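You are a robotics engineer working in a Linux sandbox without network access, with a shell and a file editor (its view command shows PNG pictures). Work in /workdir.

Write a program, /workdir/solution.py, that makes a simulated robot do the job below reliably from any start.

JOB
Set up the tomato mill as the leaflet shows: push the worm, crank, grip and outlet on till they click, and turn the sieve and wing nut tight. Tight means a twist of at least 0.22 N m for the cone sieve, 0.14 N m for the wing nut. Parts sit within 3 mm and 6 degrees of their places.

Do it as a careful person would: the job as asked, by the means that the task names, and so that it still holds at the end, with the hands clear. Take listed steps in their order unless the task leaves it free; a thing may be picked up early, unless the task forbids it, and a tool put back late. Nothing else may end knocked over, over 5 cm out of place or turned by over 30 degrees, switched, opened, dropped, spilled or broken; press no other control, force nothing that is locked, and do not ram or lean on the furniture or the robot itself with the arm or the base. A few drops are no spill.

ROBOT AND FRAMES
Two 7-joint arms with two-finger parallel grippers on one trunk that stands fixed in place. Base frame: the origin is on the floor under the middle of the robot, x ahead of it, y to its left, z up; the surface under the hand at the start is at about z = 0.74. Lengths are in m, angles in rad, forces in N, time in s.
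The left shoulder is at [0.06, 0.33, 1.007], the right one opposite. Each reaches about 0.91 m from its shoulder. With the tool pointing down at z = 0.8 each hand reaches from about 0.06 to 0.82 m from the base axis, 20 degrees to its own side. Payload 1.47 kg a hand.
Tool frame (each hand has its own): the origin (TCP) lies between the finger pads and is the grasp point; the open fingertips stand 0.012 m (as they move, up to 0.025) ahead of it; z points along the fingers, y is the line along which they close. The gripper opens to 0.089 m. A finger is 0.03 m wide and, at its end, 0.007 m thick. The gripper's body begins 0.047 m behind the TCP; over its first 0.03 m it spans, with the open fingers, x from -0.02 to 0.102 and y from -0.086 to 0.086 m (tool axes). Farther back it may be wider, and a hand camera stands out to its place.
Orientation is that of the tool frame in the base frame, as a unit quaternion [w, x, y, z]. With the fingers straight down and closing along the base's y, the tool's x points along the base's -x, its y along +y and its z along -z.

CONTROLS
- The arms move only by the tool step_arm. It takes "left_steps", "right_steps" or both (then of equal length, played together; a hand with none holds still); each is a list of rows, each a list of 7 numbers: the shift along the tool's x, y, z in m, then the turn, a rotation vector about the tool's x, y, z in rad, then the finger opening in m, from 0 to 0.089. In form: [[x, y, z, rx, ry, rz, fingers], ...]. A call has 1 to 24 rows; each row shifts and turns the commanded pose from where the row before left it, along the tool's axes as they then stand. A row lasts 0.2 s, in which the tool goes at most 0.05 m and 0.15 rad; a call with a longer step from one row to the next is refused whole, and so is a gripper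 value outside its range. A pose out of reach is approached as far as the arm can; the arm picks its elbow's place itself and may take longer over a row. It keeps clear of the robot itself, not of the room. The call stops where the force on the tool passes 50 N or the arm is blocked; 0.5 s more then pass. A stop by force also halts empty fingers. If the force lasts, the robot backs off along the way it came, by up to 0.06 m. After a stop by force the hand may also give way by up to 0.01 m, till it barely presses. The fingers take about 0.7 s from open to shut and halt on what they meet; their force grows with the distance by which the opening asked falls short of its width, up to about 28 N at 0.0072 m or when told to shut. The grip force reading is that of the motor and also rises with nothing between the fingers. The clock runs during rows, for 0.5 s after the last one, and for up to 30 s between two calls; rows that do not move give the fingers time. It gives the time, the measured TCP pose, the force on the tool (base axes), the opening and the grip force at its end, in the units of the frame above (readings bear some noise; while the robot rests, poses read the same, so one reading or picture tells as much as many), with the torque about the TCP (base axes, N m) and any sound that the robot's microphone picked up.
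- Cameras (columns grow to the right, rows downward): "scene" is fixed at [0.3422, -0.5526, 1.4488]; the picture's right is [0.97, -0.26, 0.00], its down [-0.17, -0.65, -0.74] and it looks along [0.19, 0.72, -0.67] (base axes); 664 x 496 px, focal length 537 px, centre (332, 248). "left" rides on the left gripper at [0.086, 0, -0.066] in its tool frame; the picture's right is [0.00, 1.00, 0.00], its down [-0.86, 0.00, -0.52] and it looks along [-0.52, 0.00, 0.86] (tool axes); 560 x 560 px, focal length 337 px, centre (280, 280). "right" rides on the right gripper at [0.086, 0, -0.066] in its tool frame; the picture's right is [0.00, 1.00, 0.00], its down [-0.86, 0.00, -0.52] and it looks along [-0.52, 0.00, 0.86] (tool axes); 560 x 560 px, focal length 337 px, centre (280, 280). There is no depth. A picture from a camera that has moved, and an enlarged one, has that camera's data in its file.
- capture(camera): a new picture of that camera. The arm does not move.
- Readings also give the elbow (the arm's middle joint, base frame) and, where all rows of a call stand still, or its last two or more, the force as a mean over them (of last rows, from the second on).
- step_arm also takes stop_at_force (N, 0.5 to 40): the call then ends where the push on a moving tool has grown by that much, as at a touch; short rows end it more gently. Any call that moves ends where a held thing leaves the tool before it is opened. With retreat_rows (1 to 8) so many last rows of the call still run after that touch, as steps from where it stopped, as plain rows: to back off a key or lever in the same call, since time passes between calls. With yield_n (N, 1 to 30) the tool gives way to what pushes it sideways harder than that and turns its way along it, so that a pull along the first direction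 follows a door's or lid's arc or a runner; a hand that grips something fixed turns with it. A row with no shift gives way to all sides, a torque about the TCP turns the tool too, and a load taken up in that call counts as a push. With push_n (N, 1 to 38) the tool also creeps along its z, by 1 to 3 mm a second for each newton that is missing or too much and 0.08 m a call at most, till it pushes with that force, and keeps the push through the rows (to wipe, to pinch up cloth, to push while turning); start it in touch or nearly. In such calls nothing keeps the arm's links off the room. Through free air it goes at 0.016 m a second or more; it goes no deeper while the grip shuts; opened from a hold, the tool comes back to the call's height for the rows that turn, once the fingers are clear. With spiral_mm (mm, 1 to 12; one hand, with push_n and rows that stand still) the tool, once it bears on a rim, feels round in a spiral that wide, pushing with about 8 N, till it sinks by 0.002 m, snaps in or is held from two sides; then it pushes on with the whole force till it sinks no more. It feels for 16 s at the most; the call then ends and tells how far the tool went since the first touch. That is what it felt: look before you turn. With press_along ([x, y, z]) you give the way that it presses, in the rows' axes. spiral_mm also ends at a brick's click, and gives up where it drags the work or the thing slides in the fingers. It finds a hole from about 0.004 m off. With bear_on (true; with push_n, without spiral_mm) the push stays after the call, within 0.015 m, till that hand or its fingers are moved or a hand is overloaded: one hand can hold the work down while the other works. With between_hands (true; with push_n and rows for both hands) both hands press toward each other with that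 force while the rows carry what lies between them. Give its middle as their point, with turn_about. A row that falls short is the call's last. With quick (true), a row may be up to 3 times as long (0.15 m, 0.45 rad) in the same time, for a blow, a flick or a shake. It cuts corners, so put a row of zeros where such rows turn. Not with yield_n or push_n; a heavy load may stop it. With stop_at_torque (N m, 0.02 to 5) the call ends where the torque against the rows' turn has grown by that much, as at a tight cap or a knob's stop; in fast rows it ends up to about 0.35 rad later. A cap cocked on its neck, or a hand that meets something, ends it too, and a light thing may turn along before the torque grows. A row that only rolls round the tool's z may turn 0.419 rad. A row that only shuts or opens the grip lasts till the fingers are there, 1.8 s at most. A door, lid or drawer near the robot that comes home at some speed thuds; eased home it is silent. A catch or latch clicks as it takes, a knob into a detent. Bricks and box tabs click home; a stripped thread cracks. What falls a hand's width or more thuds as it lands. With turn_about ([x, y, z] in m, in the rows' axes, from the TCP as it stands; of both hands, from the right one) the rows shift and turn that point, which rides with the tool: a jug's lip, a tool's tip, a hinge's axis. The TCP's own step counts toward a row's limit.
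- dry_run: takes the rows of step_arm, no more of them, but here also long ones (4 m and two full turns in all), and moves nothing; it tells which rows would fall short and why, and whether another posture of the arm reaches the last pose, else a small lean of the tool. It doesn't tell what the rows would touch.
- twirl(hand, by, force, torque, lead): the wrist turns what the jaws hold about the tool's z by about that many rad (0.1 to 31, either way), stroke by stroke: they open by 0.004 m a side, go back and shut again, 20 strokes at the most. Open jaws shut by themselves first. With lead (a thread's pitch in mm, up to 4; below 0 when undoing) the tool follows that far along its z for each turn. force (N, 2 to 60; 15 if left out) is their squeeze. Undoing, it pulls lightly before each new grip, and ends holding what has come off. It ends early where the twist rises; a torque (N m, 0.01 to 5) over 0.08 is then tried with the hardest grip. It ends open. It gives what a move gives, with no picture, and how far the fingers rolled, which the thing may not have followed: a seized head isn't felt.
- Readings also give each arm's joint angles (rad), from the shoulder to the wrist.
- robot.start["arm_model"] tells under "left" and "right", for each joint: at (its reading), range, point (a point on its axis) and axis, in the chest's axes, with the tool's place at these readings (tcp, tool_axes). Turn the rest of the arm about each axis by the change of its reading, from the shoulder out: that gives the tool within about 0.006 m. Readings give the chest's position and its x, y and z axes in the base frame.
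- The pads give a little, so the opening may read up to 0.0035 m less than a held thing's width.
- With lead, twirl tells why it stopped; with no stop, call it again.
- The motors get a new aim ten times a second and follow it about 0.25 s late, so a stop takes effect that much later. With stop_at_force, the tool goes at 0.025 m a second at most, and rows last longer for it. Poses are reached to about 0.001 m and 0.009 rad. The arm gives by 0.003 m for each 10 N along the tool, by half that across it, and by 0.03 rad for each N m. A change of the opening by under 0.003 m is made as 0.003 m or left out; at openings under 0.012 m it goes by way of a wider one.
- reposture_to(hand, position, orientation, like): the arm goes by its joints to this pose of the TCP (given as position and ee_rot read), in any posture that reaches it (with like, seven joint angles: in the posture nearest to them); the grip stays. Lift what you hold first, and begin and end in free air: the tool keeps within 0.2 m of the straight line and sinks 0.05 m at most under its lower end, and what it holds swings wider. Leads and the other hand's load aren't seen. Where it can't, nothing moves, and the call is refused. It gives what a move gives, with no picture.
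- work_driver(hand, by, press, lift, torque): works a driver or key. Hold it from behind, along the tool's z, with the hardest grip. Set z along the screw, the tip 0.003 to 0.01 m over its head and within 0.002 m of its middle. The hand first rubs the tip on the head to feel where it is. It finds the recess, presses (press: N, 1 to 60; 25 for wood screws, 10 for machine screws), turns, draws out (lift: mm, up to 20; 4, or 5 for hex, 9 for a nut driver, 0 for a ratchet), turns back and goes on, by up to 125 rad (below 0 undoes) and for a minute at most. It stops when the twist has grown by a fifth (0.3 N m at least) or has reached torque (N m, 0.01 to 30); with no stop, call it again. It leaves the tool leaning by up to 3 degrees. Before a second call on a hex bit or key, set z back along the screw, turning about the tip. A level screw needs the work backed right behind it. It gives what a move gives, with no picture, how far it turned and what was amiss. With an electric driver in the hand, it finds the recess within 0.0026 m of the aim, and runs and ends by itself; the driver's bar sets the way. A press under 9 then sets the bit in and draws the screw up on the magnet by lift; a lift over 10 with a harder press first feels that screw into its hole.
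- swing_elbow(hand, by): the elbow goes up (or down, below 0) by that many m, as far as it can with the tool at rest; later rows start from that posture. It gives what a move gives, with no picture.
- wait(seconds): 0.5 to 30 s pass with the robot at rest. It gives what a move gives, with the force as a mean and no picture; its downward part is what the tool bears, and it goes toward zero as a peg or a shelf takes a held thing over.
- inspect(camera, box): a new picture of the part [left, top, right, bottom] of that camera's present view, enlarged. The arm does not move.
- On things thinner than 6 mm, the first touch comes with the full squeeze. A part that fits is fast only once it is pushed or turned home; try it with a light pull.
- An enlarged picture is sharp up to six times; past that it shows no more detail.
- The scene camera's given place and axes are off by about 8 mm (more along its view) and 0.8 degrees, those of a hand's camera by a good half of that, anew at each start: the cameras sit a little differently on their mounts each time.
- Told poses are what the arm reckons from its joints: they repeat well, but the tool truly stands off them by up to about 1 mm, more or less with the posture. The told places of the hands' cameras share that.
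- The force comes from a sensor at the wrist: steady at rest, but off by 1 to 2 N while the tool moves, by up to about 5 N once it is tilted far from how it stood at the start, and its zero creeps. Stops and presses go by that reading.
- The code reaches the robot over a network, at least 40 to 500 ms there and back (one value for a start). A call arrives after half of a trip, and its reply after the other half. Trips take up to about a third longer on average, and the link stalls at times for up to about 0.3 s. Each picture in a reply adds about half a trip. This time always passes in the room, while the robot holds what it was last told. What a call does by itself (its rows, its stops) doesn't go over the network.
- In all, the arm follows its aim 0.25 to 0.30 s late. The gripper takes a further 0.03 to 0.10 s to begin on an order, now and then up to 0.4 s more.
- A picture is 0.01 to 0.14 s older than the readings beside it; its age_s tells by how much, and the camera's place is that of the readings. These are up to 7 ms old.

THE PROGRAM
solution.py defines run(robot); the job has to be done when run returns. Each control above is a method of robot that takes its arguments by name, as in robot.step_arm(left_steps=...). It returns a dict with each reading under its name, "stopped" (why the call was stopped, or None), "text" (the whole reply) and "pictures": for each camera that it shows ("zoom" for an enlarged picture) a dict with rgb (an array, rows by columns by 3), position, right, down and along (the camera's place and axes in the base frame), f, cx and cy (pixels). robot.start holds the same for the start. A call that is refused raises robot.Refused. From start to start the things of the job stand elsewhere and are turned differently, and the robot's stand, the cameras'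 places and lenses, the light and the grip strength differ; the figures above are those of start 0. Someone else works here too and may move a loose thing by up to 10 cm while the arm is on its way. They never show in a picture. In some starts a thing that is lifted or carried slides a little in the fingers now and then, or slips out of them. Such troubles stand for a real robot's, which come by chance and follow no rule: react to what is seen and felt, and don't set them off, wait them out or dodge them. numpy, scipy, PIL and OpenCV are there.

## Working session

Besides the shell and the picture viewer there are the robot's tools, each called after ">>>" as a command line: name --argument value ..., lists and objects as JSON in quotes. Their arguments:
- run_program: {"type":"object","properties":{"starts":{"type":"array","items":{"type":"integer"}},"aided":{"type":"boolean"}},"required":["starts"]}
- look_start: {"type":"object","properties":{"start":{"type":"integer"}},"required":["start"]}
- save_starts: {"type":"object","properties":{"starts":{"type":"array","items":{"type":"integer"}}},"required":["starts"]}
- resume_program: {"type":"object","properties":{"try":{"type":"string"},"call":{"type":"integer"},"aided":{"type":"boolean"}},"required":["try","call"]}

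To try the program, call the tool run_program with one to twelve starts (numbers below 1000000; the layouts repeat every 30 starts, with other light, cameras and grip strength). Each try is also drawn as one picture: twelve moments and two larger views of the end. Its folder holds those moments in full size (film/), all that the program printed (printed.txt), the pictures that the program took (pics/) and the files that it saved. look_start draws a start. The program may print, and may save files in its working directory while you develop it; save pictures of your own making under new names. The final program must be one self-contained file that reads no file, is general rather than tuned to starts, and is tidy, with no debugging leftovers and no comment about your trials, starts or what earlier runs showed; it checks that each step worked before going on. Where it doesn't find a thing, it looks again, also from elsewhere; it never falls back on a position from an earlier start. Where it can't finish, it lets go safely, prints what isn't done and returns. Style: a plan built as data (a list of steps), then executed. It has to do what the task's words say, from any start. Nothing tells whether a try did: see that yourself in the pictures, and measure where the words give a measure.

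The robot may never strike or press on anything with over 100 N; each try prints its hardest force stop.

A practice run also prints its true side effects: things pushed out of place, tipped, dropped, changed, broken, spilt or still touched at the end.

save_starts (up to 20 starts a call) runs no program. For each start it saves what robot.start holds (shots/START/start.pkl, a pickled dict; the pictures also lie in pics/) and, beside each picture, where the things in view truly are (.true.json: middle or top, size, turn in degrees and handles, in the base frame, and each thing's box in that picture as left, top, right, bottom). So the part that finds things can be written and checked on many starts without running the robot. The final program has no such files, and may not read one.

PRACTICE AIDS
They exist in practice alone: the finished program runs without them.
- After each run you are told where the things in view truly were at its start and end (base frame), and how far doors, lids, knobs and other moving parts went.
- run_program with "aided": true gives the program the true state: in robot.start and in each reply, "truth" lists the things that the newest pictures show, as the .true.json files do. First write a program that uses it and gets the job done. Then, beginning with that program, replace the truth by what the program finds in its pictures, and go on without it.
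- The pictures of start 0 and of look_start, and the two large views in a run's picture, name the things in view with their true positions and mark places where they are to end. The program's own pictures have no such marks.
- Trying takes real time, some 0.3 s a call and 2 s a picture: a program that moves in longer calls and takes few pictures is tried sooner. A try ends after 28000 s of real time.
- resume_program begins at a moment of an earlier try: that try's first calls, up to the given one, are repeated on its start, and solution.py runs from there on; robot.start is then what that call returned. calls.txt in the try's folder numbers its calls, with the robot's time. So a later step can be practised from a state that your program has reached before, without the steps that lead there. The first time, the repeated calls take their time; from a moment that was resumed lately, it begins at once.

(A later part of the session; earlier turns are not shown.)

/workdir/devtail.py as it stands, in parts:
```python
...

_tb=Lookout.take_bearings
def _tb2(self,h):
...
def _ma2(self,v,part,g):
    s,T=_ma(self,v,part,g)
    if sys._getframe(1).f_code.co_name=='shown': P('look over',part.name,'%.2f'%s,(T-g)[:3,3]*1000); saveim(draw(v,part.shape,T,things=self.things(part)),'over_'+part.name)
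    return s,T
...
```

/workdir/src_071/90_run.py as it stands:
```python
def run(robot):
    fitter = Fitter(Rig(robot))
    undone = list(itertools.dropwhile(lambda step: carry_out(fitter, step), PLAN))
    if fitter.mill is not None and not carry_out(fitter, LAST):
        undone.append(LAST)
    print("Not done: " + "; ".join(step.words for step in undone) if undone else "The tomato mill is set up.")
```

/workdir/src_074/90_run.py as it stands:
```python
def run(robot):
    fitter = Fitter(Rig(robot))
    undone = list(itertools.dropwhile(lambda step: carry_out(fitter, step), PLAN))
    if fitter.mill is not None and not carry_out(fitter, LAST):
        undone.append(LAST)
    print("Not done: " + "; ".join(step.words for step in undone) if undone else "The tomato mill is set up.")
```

```bash
cd /workdir; ./ov2 075; grep -h "passed its limit\|leant\|NEAR\|thud\|crack" runs/075*/log.txt | cut -c1-160 | head -20; for d in runs/075*; do echo "# $d"; grep "bearings\|look over" $d/log.txt | sed 's/offset.*//;s/^\[[0-9 ]*\]//;s/  */ /g;s/look over//;s/bearings//' | tr -d '\n'; echo; done
```

```text
## 075_start66 [654]  take done real 1803s cpu 272s rss 344 refused 1 leant 0 near 1 limit 0
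1 turn the sieve tight: the left arm stopped on its way: stopped (left hand): the held thing left the tool; the commanded pose is no
2 turn the sieve tight: a part has been moved
1 The tomato mill is set up.
## 075_start72 [665]  take done real 1850s cpu 230s rss 337 refused 0 leant 0 near 0 limit 0
1 The tomato mill is set up.
## 075_start73 [682]  take done real 1784s cpu 261s rss 366 refused 0 leant 0 near 0 limit 0
1 The tomato mill is set up.
## 075_start74 [616]  take done real 1738s cpu 202s rss 361 refused 0 leant 0 near 0 limit 0
1 The tomato mill is set up.
## 075_start75 [658]  take done real 1953s cpu 256s rss 376 refused 0 leant 0 near 0 limit 0
1 The tomato mill is set up.
## 075_start76 [554]  take done real 1482s cpu 190s rss 330 refused 0 leant 0 near 0 limit 0
1 slide the bush on the shaft: a part has been moved
1 The tomato mill is set up.
## 075_start77 [653]  take done real 1602s cpu 204s rss 335 refused 0 leant 0 near 0 limit 0
1 The tomato mill is set up.
## 075_start78 [670]  take done real 1689s cpu 220s rss 329 refused 0 leant 0 near 0 limit 0
1 slide the bush on the shaft: a part has been moved
1 turn the wing nut tight: a part has been moved
1 The tomato mill is set up.
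## 075_start79 [588]  take done real 1624s cpu 226s rss 358 refused 1 leant 0 near 0 limit 0
1 The tomato mill is set up.
## 075_start80 [708]  take done real 1852s cpu 263s rss 352 refused 0 leant 0 near 0 limit 0
1 push the worm in till it clicks: a part has been moved
1 push the grip on till it clicks: the grip left the fingers
1 The tomato mill is set up.
    359 t=763.9 reposture_to l  p=[-14.33 242.24  49.41] F=[-0.8 -2.1 -0.4] M=[ 0.2  -0.1   0.12] g=0.0/22.5 dq 0.04 like=[-0.33  0.63 -0.05  1.43  0.8   1.27  
    362 t=769.5 step_arm l {'stop_at_force': 15} p=[-29.97 273.62  93.67] F=[-1.5 -2.3 -0.6] M=[ 0.2  -0.18  0.17] g=12.1/0.0 NEAR -9 de 15  left joints allow a
# runs/075_start66
  left [-0.42 -1.29 -0.06]   left [ 0. -0.09 -0.01]   left [-0.85 0.41 0.64]   left [-0.01 -0.06 0.12]   left [-0.02 0.04 0.05]   left [ 0.01 -0.01 -0. ]   left [ 0.63 -0.35 -0.38]   left [ 0.04 0.04 -0.02]   hopper 0.67 [-0.54 -3.21 1.94]  pusher 0.70 [-1.27 -0.99 2.61]  cup 0.72 [ 2.74 -4.71 0.1 ]  cup 0.67 [0.58 1.2 0.03]  dish 0.36 [ 2.36 -1.74 0.01]  dish 0.71 [ 2. 0.81 -0.24]
# runs/075_start72
  left [-0.15 0.04 -0.76]   left [ 0.05 -0.01 -0.02]   left [ 0.1 -0.3 0.48]   left [-0.02 -0.02 0. ]   left [-0.57 -0.38 -0.12]   left [-0.09 0.05 0.01]   left [ 0.74 0.82 -0.35]   left [-0.04 -0.02 -0.01]   left [ 0.01 -0. 0.4 ]   left [-0.08 -0.03 -0. ]   hopper 0.75 [ 0.35 -0.17 0.07]  pusher 0.78 [ 0.32 0.07 -0.1 ]  cup 0.74 [ 0.56 -0.22 0.03]  dish 0.78 [ 2.33 -0.46 -0.38]
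# runs/075_start73
  left [-0.73 -0.45 -0.19]   left [-0.01 0.01 0.01]   left [-0.25 0.25 0.4 ]   left [-0.01 -0.07 0.08]   left [-0.03 -0.02 0. ]   left [-0. 0. 0.03]   left [ 0.37 1.56 -0.74]   left [ 0.01 -0.02 -0. ]   left [0.08 0.01 0.07]   left [0.01 0.01 0.01]   left [-0.09 0.15 -0. ]   left [-0.03 -0.05 0.09]   hopper 0.78 [ 0.51 -0.24 -2.21]  pusher 0.85 [-0.68 0.76 -0.1 ]  cup 0.74 [-0.49 0.93 -0.04]  dish 0.79 [-0.5 0.24 -0.33]
# runs/075_start74
  left [-0.5 0.72 -0.08]   left [-0.02 0.11 -0.01]   left [ 0.21 -0.37 0.15]   left [ 0.03 0.02 -0.02]   left [-0.42 -0.17 -0.01]   left [-0.01 0.09 -0.05]   left [0.06 0.02 0.05]   left [ 0.02 -0.02 -0.03]   hopper 0.00 [0. 0. 0.]  hopper 0.75 [ 1.45 2.06 -1.08]  pusher 0.00 [0. 0. 0.]  pusher 0.81 [-0.25 1.06 -0.2 ]  cup 0.73 [0.57 1.33 0.04]  dish 0.72 [ 1.92 -0.33 -0.29]
# runs/075_start75
  right [-0.12 1.18 -0.48]   right [-0.09 0.08 0.03]   right [-0.27 -0.14 -0.04]   right [ 0. -0.01 0.09]   left [-0.98 1.05 -0.04]   left [-0.05 0.01 0.08]   left [0.2 0.2 0.11]   left [-0.02 -0.01 -0.04]   left [ 0.03 0. -0.02]   left [-0.05 -0.01 0.03]   hopper 0.54 [-0.78 0.21 -1.34]  pusher 0.58 [-1.36 0.04 -1.54]  cup 0.70 [-1.63 0.41 0.05]  dish 0.72 [-1.22 0.37 -0.19]
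# runs/075_start76
  left [ 0.01 -0.33 -0.28]   left [-0.01 -0. 0.02]   left [-0.68 -0.01 -0.52]   left [-0.04 0.04 -0.01]   left [-0.35 -0.38 -0.02]   left [-0.03 -0.05 -0.01]   left [0.01 0.02 0. ]   left [-0.05 0.01 0.05]   hopper 0.49 [-0.39 -1.66 0.82]  pusher 0.00 [0. 0. 0.]  pusher 0.81 [ 0.53 0.03 -0.66]  cup 0.73 [-1.52 -2.79 0.04]  dish 0.40 [-3.54 -0.57 0.02]  dish 0.80 [ 0.22 -0.45 -0.1 ]
# runs/075_start77
  left [-0.56 1.18 -0.43]   left [-0.04 0.02 0.05]   left [ 0.04 -0.14 0.17]   left [ 0. -0.01 0.1 ]   left [ 0.41 -0.31 -0.91]   left [-0.1 -0.03 0.03]   left [-0.6 0.14 0.84]   left [-0.11 0.11 0.18]   left [ 0.02 -0.01 0.05]   left [-0.02 0.02 -0.08]   left [ 0.27 0.2 -0.26]   left [ 0.17 -0.07 -0.01]   hopper 0.78 [ 0.98 -0.34 -1.85]  pusher 0.85 [-0.23 0.89 0.07]  cup 0.76 [ 0.78 0.62 -0.01]  dish 0.76 [-1.42 0.3 -0.3 ]
# runs/075_start78
  left [-0.3 -0.77 0.46]   left [-0.11 -0.03 -0.01]   left [ 0.44 1.28 -0.22]   left [ 0.14 0. -0.11]   left [-0.46 0.21 0.13]   left [ 0.03 -0.02 0.02]   left [ 0.02 -0.03 0.04]   left [-0.01 0.01 0.01]   hopper 0.64 [ 0.08 -0.08 -0.14]  pusher 0.81 [0.52 0.03 0.13]  cup 0.70 [0.64 1.17 0.08]  dish 0.74 [ 0.38 0.19 -0.06]
# runs/075_start79
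  left [-0.49 0.64 -0.73]   left [-0.07 0.04 -0. ]   right [-0.57 0.73 0.01]   right [ 0. 0. -0.03]   right [-0.01 -0. 0.02]   right [ 0.01 0. -0.01]   hopper 0.66 [-1. -0.6 -0.83]  pusher 0.76 [-1.12 -0.42 -0.64]  cup 0.72 [-0.34 1.4 0.02]  dish 0.68 [ 0.06 1.65 -0.07]
# runs/075_start80
  left [-0.56 0.95 -0.11]   left [-0.1 0.07 0.07]   left [-0.11 -0.02 -0.21]   left [-0.11 0.08 0.08]   left [ 0.05 -0.15 0.2 ]   left [-0.03 0.01 0.03]   left [ 0.35 -0.76 0.09]   left [-0.06 -0.03 0.05]   left [ 0.02 0. -0.04]   left [ 0.03 -0.09 -0.01]   left [-0.02 0.75 -0.14]   left [-0.08 0.05 -0.03]   left [-0.07 0.03 -0.01]   left [ 0.02 -0.02 0. ]   left [-0. -0.01 -0.01]   left [-0.05 0.01 -0.02]   hopper 0.72 [ 0.53 -0.17 -1.19]  pusher 0.76 [ 0.01 0.19 -0.36]  cup 0.73 [ 0.39 0.73 -0.03]  dish 0.78 [ 0.39 -0.62 -0.18]
```

```bash
cd /workdir && ls && wc -l src/* && cp -r src src_075 && grep -n "def let_go" -A45 src/*.py | cut -c1-170
```

```text
__pycache__
armv.py
ba.py
c1.py
c2.py
c3.py
cal.pkl
d1.py
d2.py
d3.py
dev.py
devtail.py
df.py
dims.py
dv.py
e1.py
e2.py
e3.py
e4.py
ed.py
full.py
kin.py
lf.py
lg
lib0.py
mills.pkl
mk.sh
mont.py
o1.txt
o2.txt
off.py
ortho.py
ov
ov2
p1.py
p2.py
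p3.py
p4.py
p5.py
p60.py
p61.py
p62.py
p63.py
pics
prof.py
ref0.pkl
runs
sh
shots
solution.py
src
src_057
src_063
src_067
src_070
src_071
src_074
src_bak1
start0
surv.pkl
t1.py
t10.py
t11.py
t12.py
t13.py
t14.py
t15.py
t16.py
t2.py
t20.py
t21.py
t22.py
t3.py
t30.py
t31.py
t32.py
t33.py
t34.py
t35.py
t36.py
t37.py
t38.py
t39.py
t4.py
t40.py
t41.py
t42.py
t43.py
t44.py
t45.py
t46.py
t47.py
t48.py
t49.py
t5.py
t50.py
t51.py
t52.py
t53.py
t6.py
t7.py
t8.py
t9.py
v
x0.py
x1.py
    15 src/00_head.py
    78 src/10_frames.py
   121 src/20_shapes.py
   132 src/25_parts.py
    32 src/27_hand.py
   156 src/30_fit.py
   184 src/32_find.py
    55 src/40_chain.py
   124 src/42_body.py
   149 src/44_room.py
   129 src/46_grasps.py
   155 src/50_rig.py
   121 src/55_bench.py
   154 src/60_look.py
   443 src/70_carry.py
   306 src/80_fit.py
    48 src/85_plan.py
    11 src/90_run.py
  2413 total
src/70_carry.py:410:    def let_go(self, hand, spare=0.012):
src/70_carry.py-411-        """Opens the fingers and draws the hand straight back."""
src/70_carry.py-412-        rig, part = self.rig, self.held[hand][0]
src/70_carry.py-413-        self.poses[part] = self.load(hand)
src/70_carry.py-414-        del self.held[hand]
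src/70_carry.py-415-        rig.grip(hand, rig.gap(hand) + spare)
src/70_carry.py-416-        rig.glide(hand, rig.tool(hand) @ shift(z=-HOVER), pace=0.005, stop_at_force=15)
src/70_carry.py-417-
src/70_carry.py-418-    def resting_berths(self, hand, spots):
src/70_carry.py-419-        """The spots, with the load rolled so that the fingers lie level; if they need it, it may stay a little high."""
src/70_carry.py-420-        part = self.held[hand][0]
src/70_carry.py-421-        rolls = spins(part, 2) @ inverse(self.spun[part])
src/70_carry.py-422-        poses, costs = np.concatenate(spots.poses[:, None] @ rolls), np.repeat(spots.costs, len(rolls))
src/70_carry.py-423-        return Berths(np.concatenate([shift(z=height) @ poses for height in (0, 0.005, 0.012)]),
src/70_carry.py-424-                      np.concatenate([costs, costs + 10, costs + 15]), spots.run_up)
src/70_carry.py-425-
src/70_carry.py-426-    def put_down(self, hand, *choices):
src/70_carry.py-427-        """Sets the load down in one of the given spots, else where it was taken from, else anywhere free."""
src/70_carry.py-428-        part = self.held[hand][0]
src/70_carry.py-429-        anywhere = (self.resting_berths(hand, self.free_spots(part, up)) for up in part.ups)
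src/70_carry.py-430-        back = Berths(self.taken_from[part][None], 0.0, LIFT * Z)
src/70_carry.py-431-        for berths in itertools.chain([self.resting_berths(hand, spots) for spots in choices], [back], anywhere):
src/70_carry.py-432-            place = self.line_up(hand, berths)
src/70_carry.py-433-            if place is not None:
src/70_carry.py-434-                break
src/70_carry.py-435-        else:
src/70_carry.py-436-            raise Setback(f"there is no spot on which to set the {part.name}")
src/70_carry.py-437-        if not self.slide(hand, place, -Z, SAG * np.clip(len(self.blamed), 1, 8), feel=False):
src/70_carry.py-438-            self.rig.glide(hand, shift(z=LIFT) @ self.rig.tool(hand))
src/70_carry.py-439-            raise Setback(f"the {part.name} did not come down on the counter")
src/70_carry.py-440-        self.let_go(hand)
src/70_carry.py-441-        self.confirm(hand, part, place)
src/70_carry.py-442-
src/70_carry.py-443-
```

```bash
cd /workdir && cat src/85_plan.py src/90_run.py
```

```text
# ---------------------------------------------------------------- the plan

TRIES = 12     # for a step
ROUNDS = 3     # for setting right what the last look shows to be amiss


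@dataclass
class Step:
    words: str
    actions: tuple      # methods of the Fitter; each raises a Setback if it did not work
    part: Part = None


PLAN = [
    Step("find the mill and its parts", ("find_mill", "survey")),
    Step("push the worm in till it clicks", ("put_on", "lead_on", "click", "check"), WORM),
    Step("slide the bush on the shaft", ("put_on", "true_up", "check"), BUSH),
    Step("push the crank on till it clicks", ("put_on", "true_up", "click", "check"), CRANK),
    Step("turn the wing nut tight", ("put_on", "tighten", "check"), NUT),
    Step("push the grip on till it clicks", ("put_on", "click", "check"), GRIP),
    Step("turn the sieve tight", ("put_on", "tighten", "check"), SIEVE),
    Step("push the outlet on till it clicks", ("put_on", "click", "check"), OUTLET),
    Step("set the hopper in the throat", ("put_on", "true_up", "check"), HOPPER),
    Step("stand the pusher in the hopper", ("put_on", "true_up", "check"), PUSHER),
    Step("set the cup under the outlet", ("put_on", "true_up", "check"), CUP),
    Step("set the dish under the sieve", ("put_on", "true_up", "check"), DISH),
    Step("see that the cup is still in its place", ("put_on", "true_up", "check"), CUP),
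]
LAST = Step("take the hands clear and look the mill over", ("withdraw", "look_over"))


def carry_out(fitter, step):
    """Goes through a step's actions, and takes them up again after a setback; tells whether it is done."""
    done, arguments = 0, [step.part] if step.part else []
    for attempt in range(TRIES):
        try:
            if attempt and step.part:
                fitter.take_stock(step.part)
                done *= step.part in fitter.mounted and done < len(step.actions) - 1
            for action in step.actions[done:]:
                getattr(fitter, action)(*arguments)
                done += 1
            return True
        except (Setback, ArithmeticError, LookupError, ValueError) as setback:
            print(f"{step.words}: {setback}")
    return False


def run(robot):
    fitter, steps = Fitter(Rig(robot)), PLAN
    for _ in range(ROUNDS):
        undone = list(itertools.dropwhile(lambda step: carry_out(fitter, step), steps))
        if fitter.mill is not None and not carry_out(fitter, LAST):
            undone.append(LAST)
        steps = [step for step in PLAN if step.part in fitter.doubtful and step not in undone]
        if undone or not steps:
            break
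    left = "; ".join(step.words for step in steps + undone)
    print(f"Not done: {left}" if left else "The tomato mill is set up.")
```

```bash
cd /workdir && cat src/70_carry.py
```

```text
# ---------------------------------------------------------------- laying out ways

HOVER = 0.06    # the hand comes to a part, and leaves it, straight over this distance
LIFT = 0.04
AHEAD = 0.012   # a part is lined up this far before it meets its place
PLAY = 0.045    # the angle by which a part may swivel as the fingers take it
SAG = 0.007     # a part that sags in the fingers may touch the counter this much too soon


def backed(*distances):
    """Moves of the tool against its z. A move is a pair: one in the room, then one in the tool's frame."""
    return [(np.eye(4), shift(z=-distance)) for distance in distances]


def drawn(direction, *distances):
    return [(pose(direction * distance), np.eye(4)) for distance in distances]


def screwed(T, *angles):
    """Moves round the z axis of a pose, the way that tightens a thread."""
    return [(T @ turn(-Z * angle) @ inverse(T), np.eye(4)) for angle in angles]


TAKING = backed(HOVER, HOVER / 2, 0) + drawn(Z, LIFT / 2, LIFT)
PULLING = backed(HOVER, HOVER / 2, 0, HOVER)
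NOTHING = np.zeros((0, 4))


def staged(tools, moves):
    return np.stack([outer @ tools @ inner for outer, inner in moves], -3)


@dataclass
class Berths:
    """Poses any one of which will do for a part, what each costs, and how far the part is led to it."""
    poses: np.ndarray
    costs: np.ndarray = 0.0
    run_up: np.ndarray = None


@dataclass
class Way:
    """Tool poses for one hand to go through, for a part at place, with the posture in which to begin."""
    cost: float = np.inf
    hand: str = None
    grasp: Grasp = None
    place: np.ndarray = None
    tools: np.ndarray = None
    posture: np.ndarray = None
    each: np.ndarray = np.inf   # what the way would cost with each of the berths that were on offer


def total(ways):
    return sum(way.cost for way in ways)


def wake(part, place, run_up):
    """The balls through which a part passes on its way to a place; the crank swings when it is let go."""
    poses = [pose(run_up * fraction) @ place for fraction in (0, 0.5, 1)]
    if part is CRANK and abs(run_up[2]) < MM:
        poses += [aimed(place[:3, 3] - 0.005 * Y, place[:3, 2], (np.sin(angle), 0, -np.cos(angle)))
                  for angle in np.radians(degrees(-80, 80, 10))]
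    return swept(np.array(poses), load_balls(part))


class Planner(Lookout):
    """Lays out ways for the hands, without moving them."""

    def rooms(self, hand, without):
        """The rooms that count for a way: firm things, things that could be pushed, and all of them."""
        firm = [(shape, T) for shape, T in self.things(*without, *self.loose()) if shape is not LEAFLET]
        light = [(shape, T) for shape, T in self.things(*without, *self.mounted) if shape not in (MILL, WORM_REST)]
        return self.room(firm), self.room(light), self.room(firm + light, other(hand), self.home(other(hand)))

    def lying(self, part):
        """The berths that stand for the part as it lies now."""
        T = self.poses[part]
        if part is NUT and part not in self.mounted and abs(T[2, 2]) < 0.5:     # level fingers, however its wings lean
            T = T @ turn(Z * np.arctan2(-T[2, 0], T[2, 1]))
        return Berths(T @ spins(part))

    def way(self, hand, rooms, grasp, berths, moves, play=0.0):
        """The handiest way to lead a grasp through the moves, with its part in one of the berths."""
        (firm, light, whole), balls = rooms, hand_balls(grasp.opening).copy()
        balls[:, 3] += play * np.maximum(np.hypot(balls[:, 0], balls[:, 2] - 0.012) - 0.02, 0)
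        tools = staged(berths.poses @ grasp.tool, moves)
        dislike = grasp.cost / 2 + sum(0.05 + 0.12 * (each is grasp) for name, each in self.blamed if name == hand)
        costs = np.where(tools[:, :, 2, 2].max(1) < 0.25, berths.costs + dislike, np.inf)
        free = np.isfinite(costs)
        costs[free] += 0.5 * crowding(firm.around(tools[free], balls).min(1) - 0.0005, 0.012)
        free = np.isfinite(costs)
        costs[free] += 2 * crowding(light.around(tools[free], balls, counter=False).min(1) - 0.003, 0.02)
        free = np.flatnonzero(np.isfinite(costs))
        reach, q = follow(self.rig.arms[hand], whole, tools[free], self.rig.joints(hand))
        if not np.isfinite(reach).any():
            return Way()
        costs[free] += reach
        best = np.argmin(costs)
        return Way(costs[best], hand, grasp, berths.poses[best], tools[best], q[np.argmin(costs[free])], costs)

    def best_way(self, grasps, berths, moves, without):
        rooms = {hand: self.rooms(hand, without) for hand in HANDS}
        return min((self.way(hand, rooms[hand], grasp, berths, moves) for hand in HANDS for grasp in grasps),
                   key=lambda way: way.cost)

    def unblocked(self, part, berths, without):
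        """The berths, with a cost added where loose parts stand in the part's own path."""
        room = self.room([(each.shape, self.poses[each]) for each in self.loose(*without)])
        paths = np.array([wake(part, place, berths.run_up) for place in berths.poses])
        clearance = room.clearance(paths[..., :3], paths[0, :, 3], counter=False)
        return Berths(berths.poses, berths.costs + 2 * crowding(clearance - 0.003, 0.015), berths.run_up)

    def placing(self, hand, rooms, grasp, berths, play=0.0):
        moves = drawn(berths.run_up, 1, 0.5) + backed(0, HOVER / 2, HOVER)
        return self.way(hand, rooms, grasp, berths, moves, play)

    def handling(self, part, sources, berths, without=(), grasps=None):
        """The two handiest ways by which to take the part from one of the sources and put it in a berth."""
        best, each, without = (Way(), Way()), np.inf, (part, *without)
        berths = self.unblocked(part, berths, without)
        for hand in sorted(HANDS, reverse=bool(sources.poses[0, 1, 3] + berths.poses[0, 1, 3] < 0.1)):
            rooms = self.rooms(hand, without)
            for grasp in GRASPS[part] if grasps is None else grasps:
                put = self.placing(hand, rooms, grasp, berths, PLAY)
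                if put.cost < total(best):
                    take = self.way(hand, rooms, grasp, sources, TAKING)
                    best, each = min(best, (take, put), key=total), np.minimum(each, take.each + put.cost)
        best[0].each = each
        return best

    def tugging(self, part, without=()):
        """The handiest way to pull a part out of a corner by a rough grasp."""
        T = self.poses[part]
        return self.best_way(tugs(part, T), Berths(T[None]), PULLING, (part, *without))

    def boxed_in(self, part):
        """The loose parts that would be hard to take up once this part is on the mill."""
        def effort(each):
            return self.best_way(SHIFTING[each], self.lying(each), TAKING, self.loose()).cost

        mounted = part.shape, self.mill @ part.seat
        now = {each: effort(each) for each in self.loose(part)
               if self.room([mounted]).apart_from_things(load_balls(each, self.poses[each])) < 0.11}
        self.fixtures.append(mounted)
        harder = [each for each in now if effort(each) > max(0.9, now[each] + 0.4)]
        self.fixtures.pop()
        return sorted(harder, key=lambda each: self.poses[each][0, 3])

    def bulk_of(self, ways):
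        """The balls through which hand and arm pass on the ways."""
        balls = []
        for way in ways:
            arm = self.rig.arms[way.hand]
            balls += [swept(way.tools, hand_balls(way.grasp.opening)), np.c_[arm.bulk(way.posture)[0], arm.radii]]
        return np.concatenate(balls)

    def free_spots(self, part, up, keep_clear=NOTHING):
        """Berths on the counter with room round them, away from the mill and from the given balls."""
        rest = resting(part, up)
        body = apply(rest, part.shape.corners)
        offsets = np.array(list(itertools.product(np.arange(-0.25, 0.11, 0.02), np.arange(-0.18, 0.41, 0.02))))
        spots = offsets + self.mill[:2, 3]
        taken = np.concatenate([apply(T, shape.skin[::len(shape.skin) // 400 + 1]) for shape, T in self.things(part)])
        radius = np.linalg.norm(body[:, :2], axis=1).max()
        space = cKDTree(taken[:, :2]).query(spots)[0] - radius
        inside = np.minimum(offsets - WORKTOP[0], WORKTOP[1] - offsets).min(1) - radius
        low = keep_clear[keep_clear[:, 2] - keep_clear[:, 3] < body[:, 2].max() + 0.03]
        spared = (cdist(spots, low[:, :2]) - low[:, 3]).min(1, initial=1.0) - radius
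        from_work = np.hypot(offsets[:, 0], offsets[:, 1] - np.clip(offsets[:, 1], -0.2, 0.22))
        costs = (2 * crowding(space - 0.012, 0.09) + crowding(inside - 0.015, 0.07) + 2 * crowding(spared - 0.01, 0.04)
                 + 4 * np.maximum(0.2 - from_work, 0) + 0.5 * np.linalg.norm(spots - (0.45, 0.1), axis=1))
        chosen = []
        for number in np.argsort(costs):
            if len(chosen) < 6 and all(np.linalg.norm(spots[number] - spots[k]) > 0.07 for k in chosen):
                chosen.append(number)
        poses = [shift(*spots[k]) @ turn(Z * yaw) @ rest for k in chosen for yaw in np.radians(degrees(0, 330, 30))]
        return Berths(np.array(poses), np.repeat(costs[chosen], 12), 2 * AHEAD * Z)


# ---------------------------------------------------------------- picking and carrying

def long_slip(sight, axis):
    """The slide and swivel between the pads, however large, that best suit a picture of a part with that axis."""
    rough = replace(sight, count=120)
    grid = [np.r_[apply(turn(Y * angle), np.cross(axis, Y) * across - axis * along), Y * angle]
            for along in np.arange(0, 0.075, 0.008) for across in np.arange(-0.024, 0.025, 0.006)
            for angle in np.arange(-1.2, 1.25, 0.12)]
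    grid.sort(key=lambda x: -borne_out(rough.support(x, 1.5 * MM), 60))
    fits = [fit([sight], (0.04, 0.0005, 0.04, 0.04, 0.6, 0.04), (5, 3, 2, 1, 0.6), x)[0] for x in grid[:30]]
    return max([np.zeros(6), *fits], key=lambda x: borne_out(sight.support(x), 100))


class Carrier(Planner):
    """Picks parts up, carries them and leads them to their places."""

    def holder(self, part):
        return next((hand for hand, (load, _) in self.held.items() if load is part), None)

    def make_room(self, part, lay_out, also=lambda ways: NOTHING):
        """The ways that lay_out gives, after loose parts that cramp them have been set aside."""
        ways, ease, movable = lay_out(()), 1 if len(self.blamed) < 2 else 0.3, self.loose(part)
        while movable and total(ways) > 1.3 * ease * len(ways):
            ideal = lay_out(movable)
            if not total(ideal) + 1.5 * ease < total(ways):
                break
            balls = np.concatenate([self.bulk_of(ideal), also(ideal)])
            distance, nearest = min(((self.room([(each.shape, self.poses[each])]).apart_from_things(balls), each)
                                     for each in movable), key=by_score)
            if distance > 0.025:
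                break
            movable.remove(nearest)
            if self.clear_away(nearest, balls):
                ways = lay_out(())
        return ways

    def set_aside(self, part, choices, worth=np.inf):
        """Moves a loose part to the handiest of several sets of spots, if that is worth it; tells whether it was."""
        options = [(self.handling(part, self.lying(part), spots, (), SHIFTING[part]), spots) for spots in choices]
        (take, put), spots = min(options, key=lambda option: total(option[0]))
        if not total((take, put)) < worth:
            return False
        self.pick(part, take)
        self.put_down(take.hand, spots)
        return True

    def clear_away(self, part, keep_clear=NOTHING):
        """Moves a loose part to a free spot as it rests, if need be by a rough grasp; tells whether it could."""
        T, up = self.poses[part], max(part.ups, key=lambda up: (self.lying(part).poses[:, 2, :3] @ unit(up)).max())
        if self.set_aside(part, [self.free_spots(part, up, keep_clear)]):
            return True
        way = self.tugging(part)
        if not np.isfinite(way.cost):
            return False
        self.pick(part, way)
        self.put_down(way.hand, self.free_spots(part, T[2, :3], keep_clear))
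        return True

    def stopovers(self, part, berths):
        """For each way that the part can rest: free spots, at the cost of going on from there to the berths."""
        choices = []
        for up in part.ups:
            spots = self.free_spots(part, up)
            take, _ = self.make_room(part, lambda without: self.handling(part, spots, berths, without))
            if choices and not np.isfinite(take.cost):
                take, _ = self.handling(part, spots, choices[-1], (), SHIFTING[part])
            looks = spots.poses[:, :3, 0 if part.sides else 2:].reshape(len(spots.poses), -1)
            onward = np.where(cdist(looks, looks) < 1e-4, take.each, np.inf).min(1)
            choices.append(Berths(spots.poses, onward + 0.3 * len(choices), spots.run_up))
        return choices

    def fetch(self, part, berths):
        """Takes the part up so that it can go to one of the berths, by way of free spots if need be."""
        for each in self.boxed_in(part) if part.travel else ():
            self.clear_away(each, wake(part, berths.poses[0], berths.run_up))
        for moved in range(5):
            take, put = self.make_room(part, lambda without: self.handling(part, self.lying(part), berths, without),
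                                       lambda ways: wake(part, ways[1].place, berths.run_up))
            cost = total((take, put))
            if cost + 0.3 * len(self.blamed) > 4 and self.set_aside(part, self.stopovers(part, berths), cost):
                continue
            if np.isfinite(cost):
                self.pick(part, take)
                return take.hand
            if moved:
                break
            self.make_room(part, lambda without: [self.tugging(part, without)])
            self.clear_away(part)
        self.search(part, self.poses[part])
        raise Setback(f"no hand can bring the {part.name} to its place")

    def begin(self, way):
        """Takes a hand to the first pose of a way, with the other one out of it."""
        rig, hand, opening, empty = self.rig, way.hand, way.grasp.opening, way.hand not in self.held
        self.park(other(hand))
        if empty:
            self.latest = hand, way.grasp
        if empty and rig.gap(hand) > opening + 0.003:
            rig.grip(hand, opening)
        self.travel(hand, way.posture, make_way=False)
        if empty and rig.gap(hand) < opening - 0.002:
            rig.grip(hand, opening)

    def reach_in(self, hand, tool):
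        """Leads the open fingers straight to a pose; if they don't get there, they come back."""
        rig, outside = self.rig, self.rig.tool(hand)
        if not rig.glide(hand, tool @ shift(z=-0.8 * HOVER), tool, stop_at_force=5)["stopped"]:
            rig.arrive(hand, tool, stop_at_force=4)
        if apart(rig.tool(hand), tool)[0] > 0.003:
            rig.glide(hand, outside)
            raise Setback(f"the {hand} fingers did not get where they should close")

    def seize(self, part, way):
        """Closes a hand on the part where it was last seen, which has to be about where the way leads."""
        rig, hand, T = self.rig, way.hand, self.poses[part]
        place = min([T, *self.lying(part).poses], key=lambda place: apart(place, way.place)[1])
        tool = place @ way.grasp.tool
        distance, angle = apart(tool, way.place @ way.grasp.tool)
        if distance > 0.01 or angle > 0.12:
            raise Setback(f"the {part.name} is not where the hand expected it")
        self.reach_in(hand, tool)
        rig.grip(hand, 0)
        if not 0.3 * way.grasp.width < rig.gap(hand) or abs(rig.gap(hand) - way.grasp.width) > way.grasp.doubt:
            rig.grip(hand, way.grasp.opening)
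            rig.glide(hand, tool @ shift(z=-HOVER))
            if part not in self.mounted:
                self.confirm(hand, part, T)
            raise Setback(f"the fingers did not close on the {part.name}")
        del self.poses[part]
        self.held[hand] = part, inverse(tool) @ T
        self.spun[part], self.gripped[part] = inverse(T) @ place, rig.gap(hand)

    def pick(self, part, way):
        rig, hand = self.rig, way.hand
        self.begin(way)
        if not self.confirm(hand, part, self.poses[part]) or self.glance(hand) or self.glance(other(hand)):
            raise Setback("a part has been moved")
        self.seize(part, way)
        self.taken_from[part] = self.load(hand)
        away = way.tools[-1] @ inverse(way.tools[2])
        if rig.glide(hand, away @ rig.tool(hand), pace=0.005, stop_at_force=8)["stopped"]:
            rig.give_way(hand)
        self.look_at_load(hand)

    def still_held(self, hand):
        """Makes sure that the load has not left the fingers."""
        if self.rig.gap(hand) < 1.2 * MM:
            raise Setback(f"the {self.held[hand][0].name} left the fingers")

    def slid_far(self, hand):
        """Whether the fingers have come to hold a much thinner place of their load."""
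        return self.rig.gap(hand) < self.gripped[self.held[hand][0]] - 0.004

    def look_at_load(self, hand):
        """Measures how the part sits in the fingers; gives the share of its edges that bear that out."""
        rig, (part, T) = self.rig, self.held[hand]
        radius = part.shape.radius + (0.06 if self.slid_far(hand) else 0.008)
        view = rig.picture(hand, apply(rig.tool(hand) @ T, part.shape.middle), radius) or rig.picture(hand)
        self.still_held(hand)
        to_camera, pads = inverse(view.eye.mount), shift(z=fingertip(view.gap) - 0.012)

        def slipped(x):
            return pads @ twist(x) @ inverse(pads) @ T

        sight = Sight(view, part.shape, lambda x: to_camera @ slipped(x), view.cover(self.things()))
        if self.slid_far(hand):
            T = slipped(long_slip(sight, T[:3, 2]))
        down = unit(-rig.tool(hand)[2, :3] * (1, 0, 1))
        unturned, _ = fit([sight], (0.002, 0.0005, 0.002, 0.002, 0.002, 0.002), (2, 1.2))
        # Each guess: where to begin, how far the part may slide and swivel, the reaches, and a handicap.
        guesses = [(unturned, 0.002, 0.05, (0.8, 0.6, 0.6), 0.0), (np.zeros(6), 0.001, 0.05, (2, 1.2, 0.8, 0.6), 0.01)]
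        guesses += [((*down * slip, 0, 0, 0), 0.006, 0.04, (3, 2, 1, 0.6), 0.06) for slip in (0.004, 0.008)]
        guesses += [((x, 0, z, 0, angle, 0), 0.006, 0.2, (5, 3, 2, 1, 0.6), 0.06)
                    for x, z, angle in itertools.product((0, -0.005, 0.005), (0, 0.005), (0, -0.2, 0.2))]
        best = -1.0, 0.0, unturned
        for start, slide, swivel, reaches, handicap in guesses:
            if swivel > 0.1 and best[0] > 0.58:
                break
            x, support = fit([sight], (slide, 0.0005, slide, 0.02, swivel, 0.02), reaches, start)
            best = max(best, (support - handicap - 0.3 * abs(x[4]), support, x), key=by_score)
        self.held[hand] = part, slipped(best[2])
        return best[1]

    def load(self, hand):
        """The pose of the part that a hand holds."""
        return self.rig.tool(hand) @ self.held[hand][1]

    def line_up(self, hand, berths):
        """Carries the load to the run-up to one of the berths; gives that berth, or None if none can be reached."""
        rig = self.rig
        for allowed in (0.006, 0.006, 0.009, 0.012):
            part, T = self.held[hand]
            grasp = Grasp(inverse(T), rig.gap(hand), min(rig.gap(hand) + 0.012, OPEN))
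            way = self.placing(hand, self.rooms(hand, ()), grasp, self.unblocked(part, berths, ()))
            if not np.isfinite(way.cost):
                break
            self.begin(way)
            self.look_at_load(hand)
            distance, angle = apart(inverse(T), inverse(self.held[hand][1]))
            if distance + 0.1 * angle < allowed:
                rig.arrive(hand, pose(berths.run_up - unit(berths.run_up) * AHEAD / 2) @ way.place
                           @ inverse(self.held[hand][1]))
                return way.place
        return None

    def slide(self, hand, place, direction, slack, feel=True, bear=True):
        """Leads the load along a direction till it bears at most slack short of a place; tells if it got there."""
        rig = self.rig

        def left():
            return (place[:3, 3] - self.load(hand)[:3, 3]) @ direction

        def astray():
            return np.linalg.norm(np.cross(place[:3, 3] - self.load(hand)[:3, 3], direction)) > 0.0042

        for _ in range(5):
            rig.glide(hand, pose(direction * (left() + 0.001)) @ rig.tool(hand), pace=0.002, stop_at_force=4)
            self.still_held(hand)
            stuck_at = left()
            if bear or left() > slack:
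                rig.push(hand, direction, *((5, 8) if feel else (2.5, 5)), yield_n=2 if feel else 6)
            if feel and left() > max(slack, stuck_at - 0.003):
                rig.push(hand, direction, 6, 2, spiral_mm=3)
            self.still_held(hand)
            if left() <= slack or astray():
                break
        if not bear and left() < 0:
            rig.glide(hand, pose(direction * left()) @ rig.tool(hand), pace=0.002, yield_n=2)
        return -0.006 < left() <= slack and not astray()

    def let_go(self, hand, spare=0.012):
        """Opens the fingers and draws the hand straight back."""
        rig, part = self.rig, self.held[hand][0]
        self.poses[part] = self.load(hand)
        del self.held[hand]
        rig.grip(hand, rig.gap(hand) + spare)
        rig.glide(hand, rig.tool(hand) @ shift(z=-HOVER), pace=0.005, stop_at_force=15)

    def resting_berths(self, hand, spots):
        """The spots, with the load rolled so that the fingers lie level; if they need it, it may stay a little high."""
        part = self.held[hand][0]
        rolls = spins(part, 2) @ inverse(self.spun[part])
        poses, costs = np.concatenate(spots.poses[:, None] @ rolls), np.repeat(spots.costs, len(rolls))
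        return Berths(np.concatenate([shift(z=height) @ poses for height in (0, 0.005, 0.012)]),
                      np.concatenate([costs, costs + 10, costs + 15]), spots.run_up)

    def put_down(self, hand, *choices):
        """Sets the load down in one of the given spots, else where it was taken from, else anywhere free."""
        part = self.held[hand][0]
        anywhere = (self.resting_berths(hand, self.free_spots(part, up)) for up in part.ups)
        back = Berths(self.taken_from[part][None], 0.0, LIFT * Z)
        for berths in itertools.chain([self.resting_berths(hand, spots) for spots in choices], [back], anywhere):
            place = self.line_up(hand, berths)
            if place is not None:
                break
        else:
            raise Setback(f"there is no spot on which to set the {part.name}")
        if not self.slide(hand, place, -Z, SAG * np.clip(len(self.blamed), 1, 8), feel=False):
            self.rig.glide(hand, shift(z=LIFT) @ self.rig.tool(hand))
            raise Setback(f"the {part.name} did not come down on the counter")
        self.let_go(hand)
        self.confirm(hand, part, place)
```

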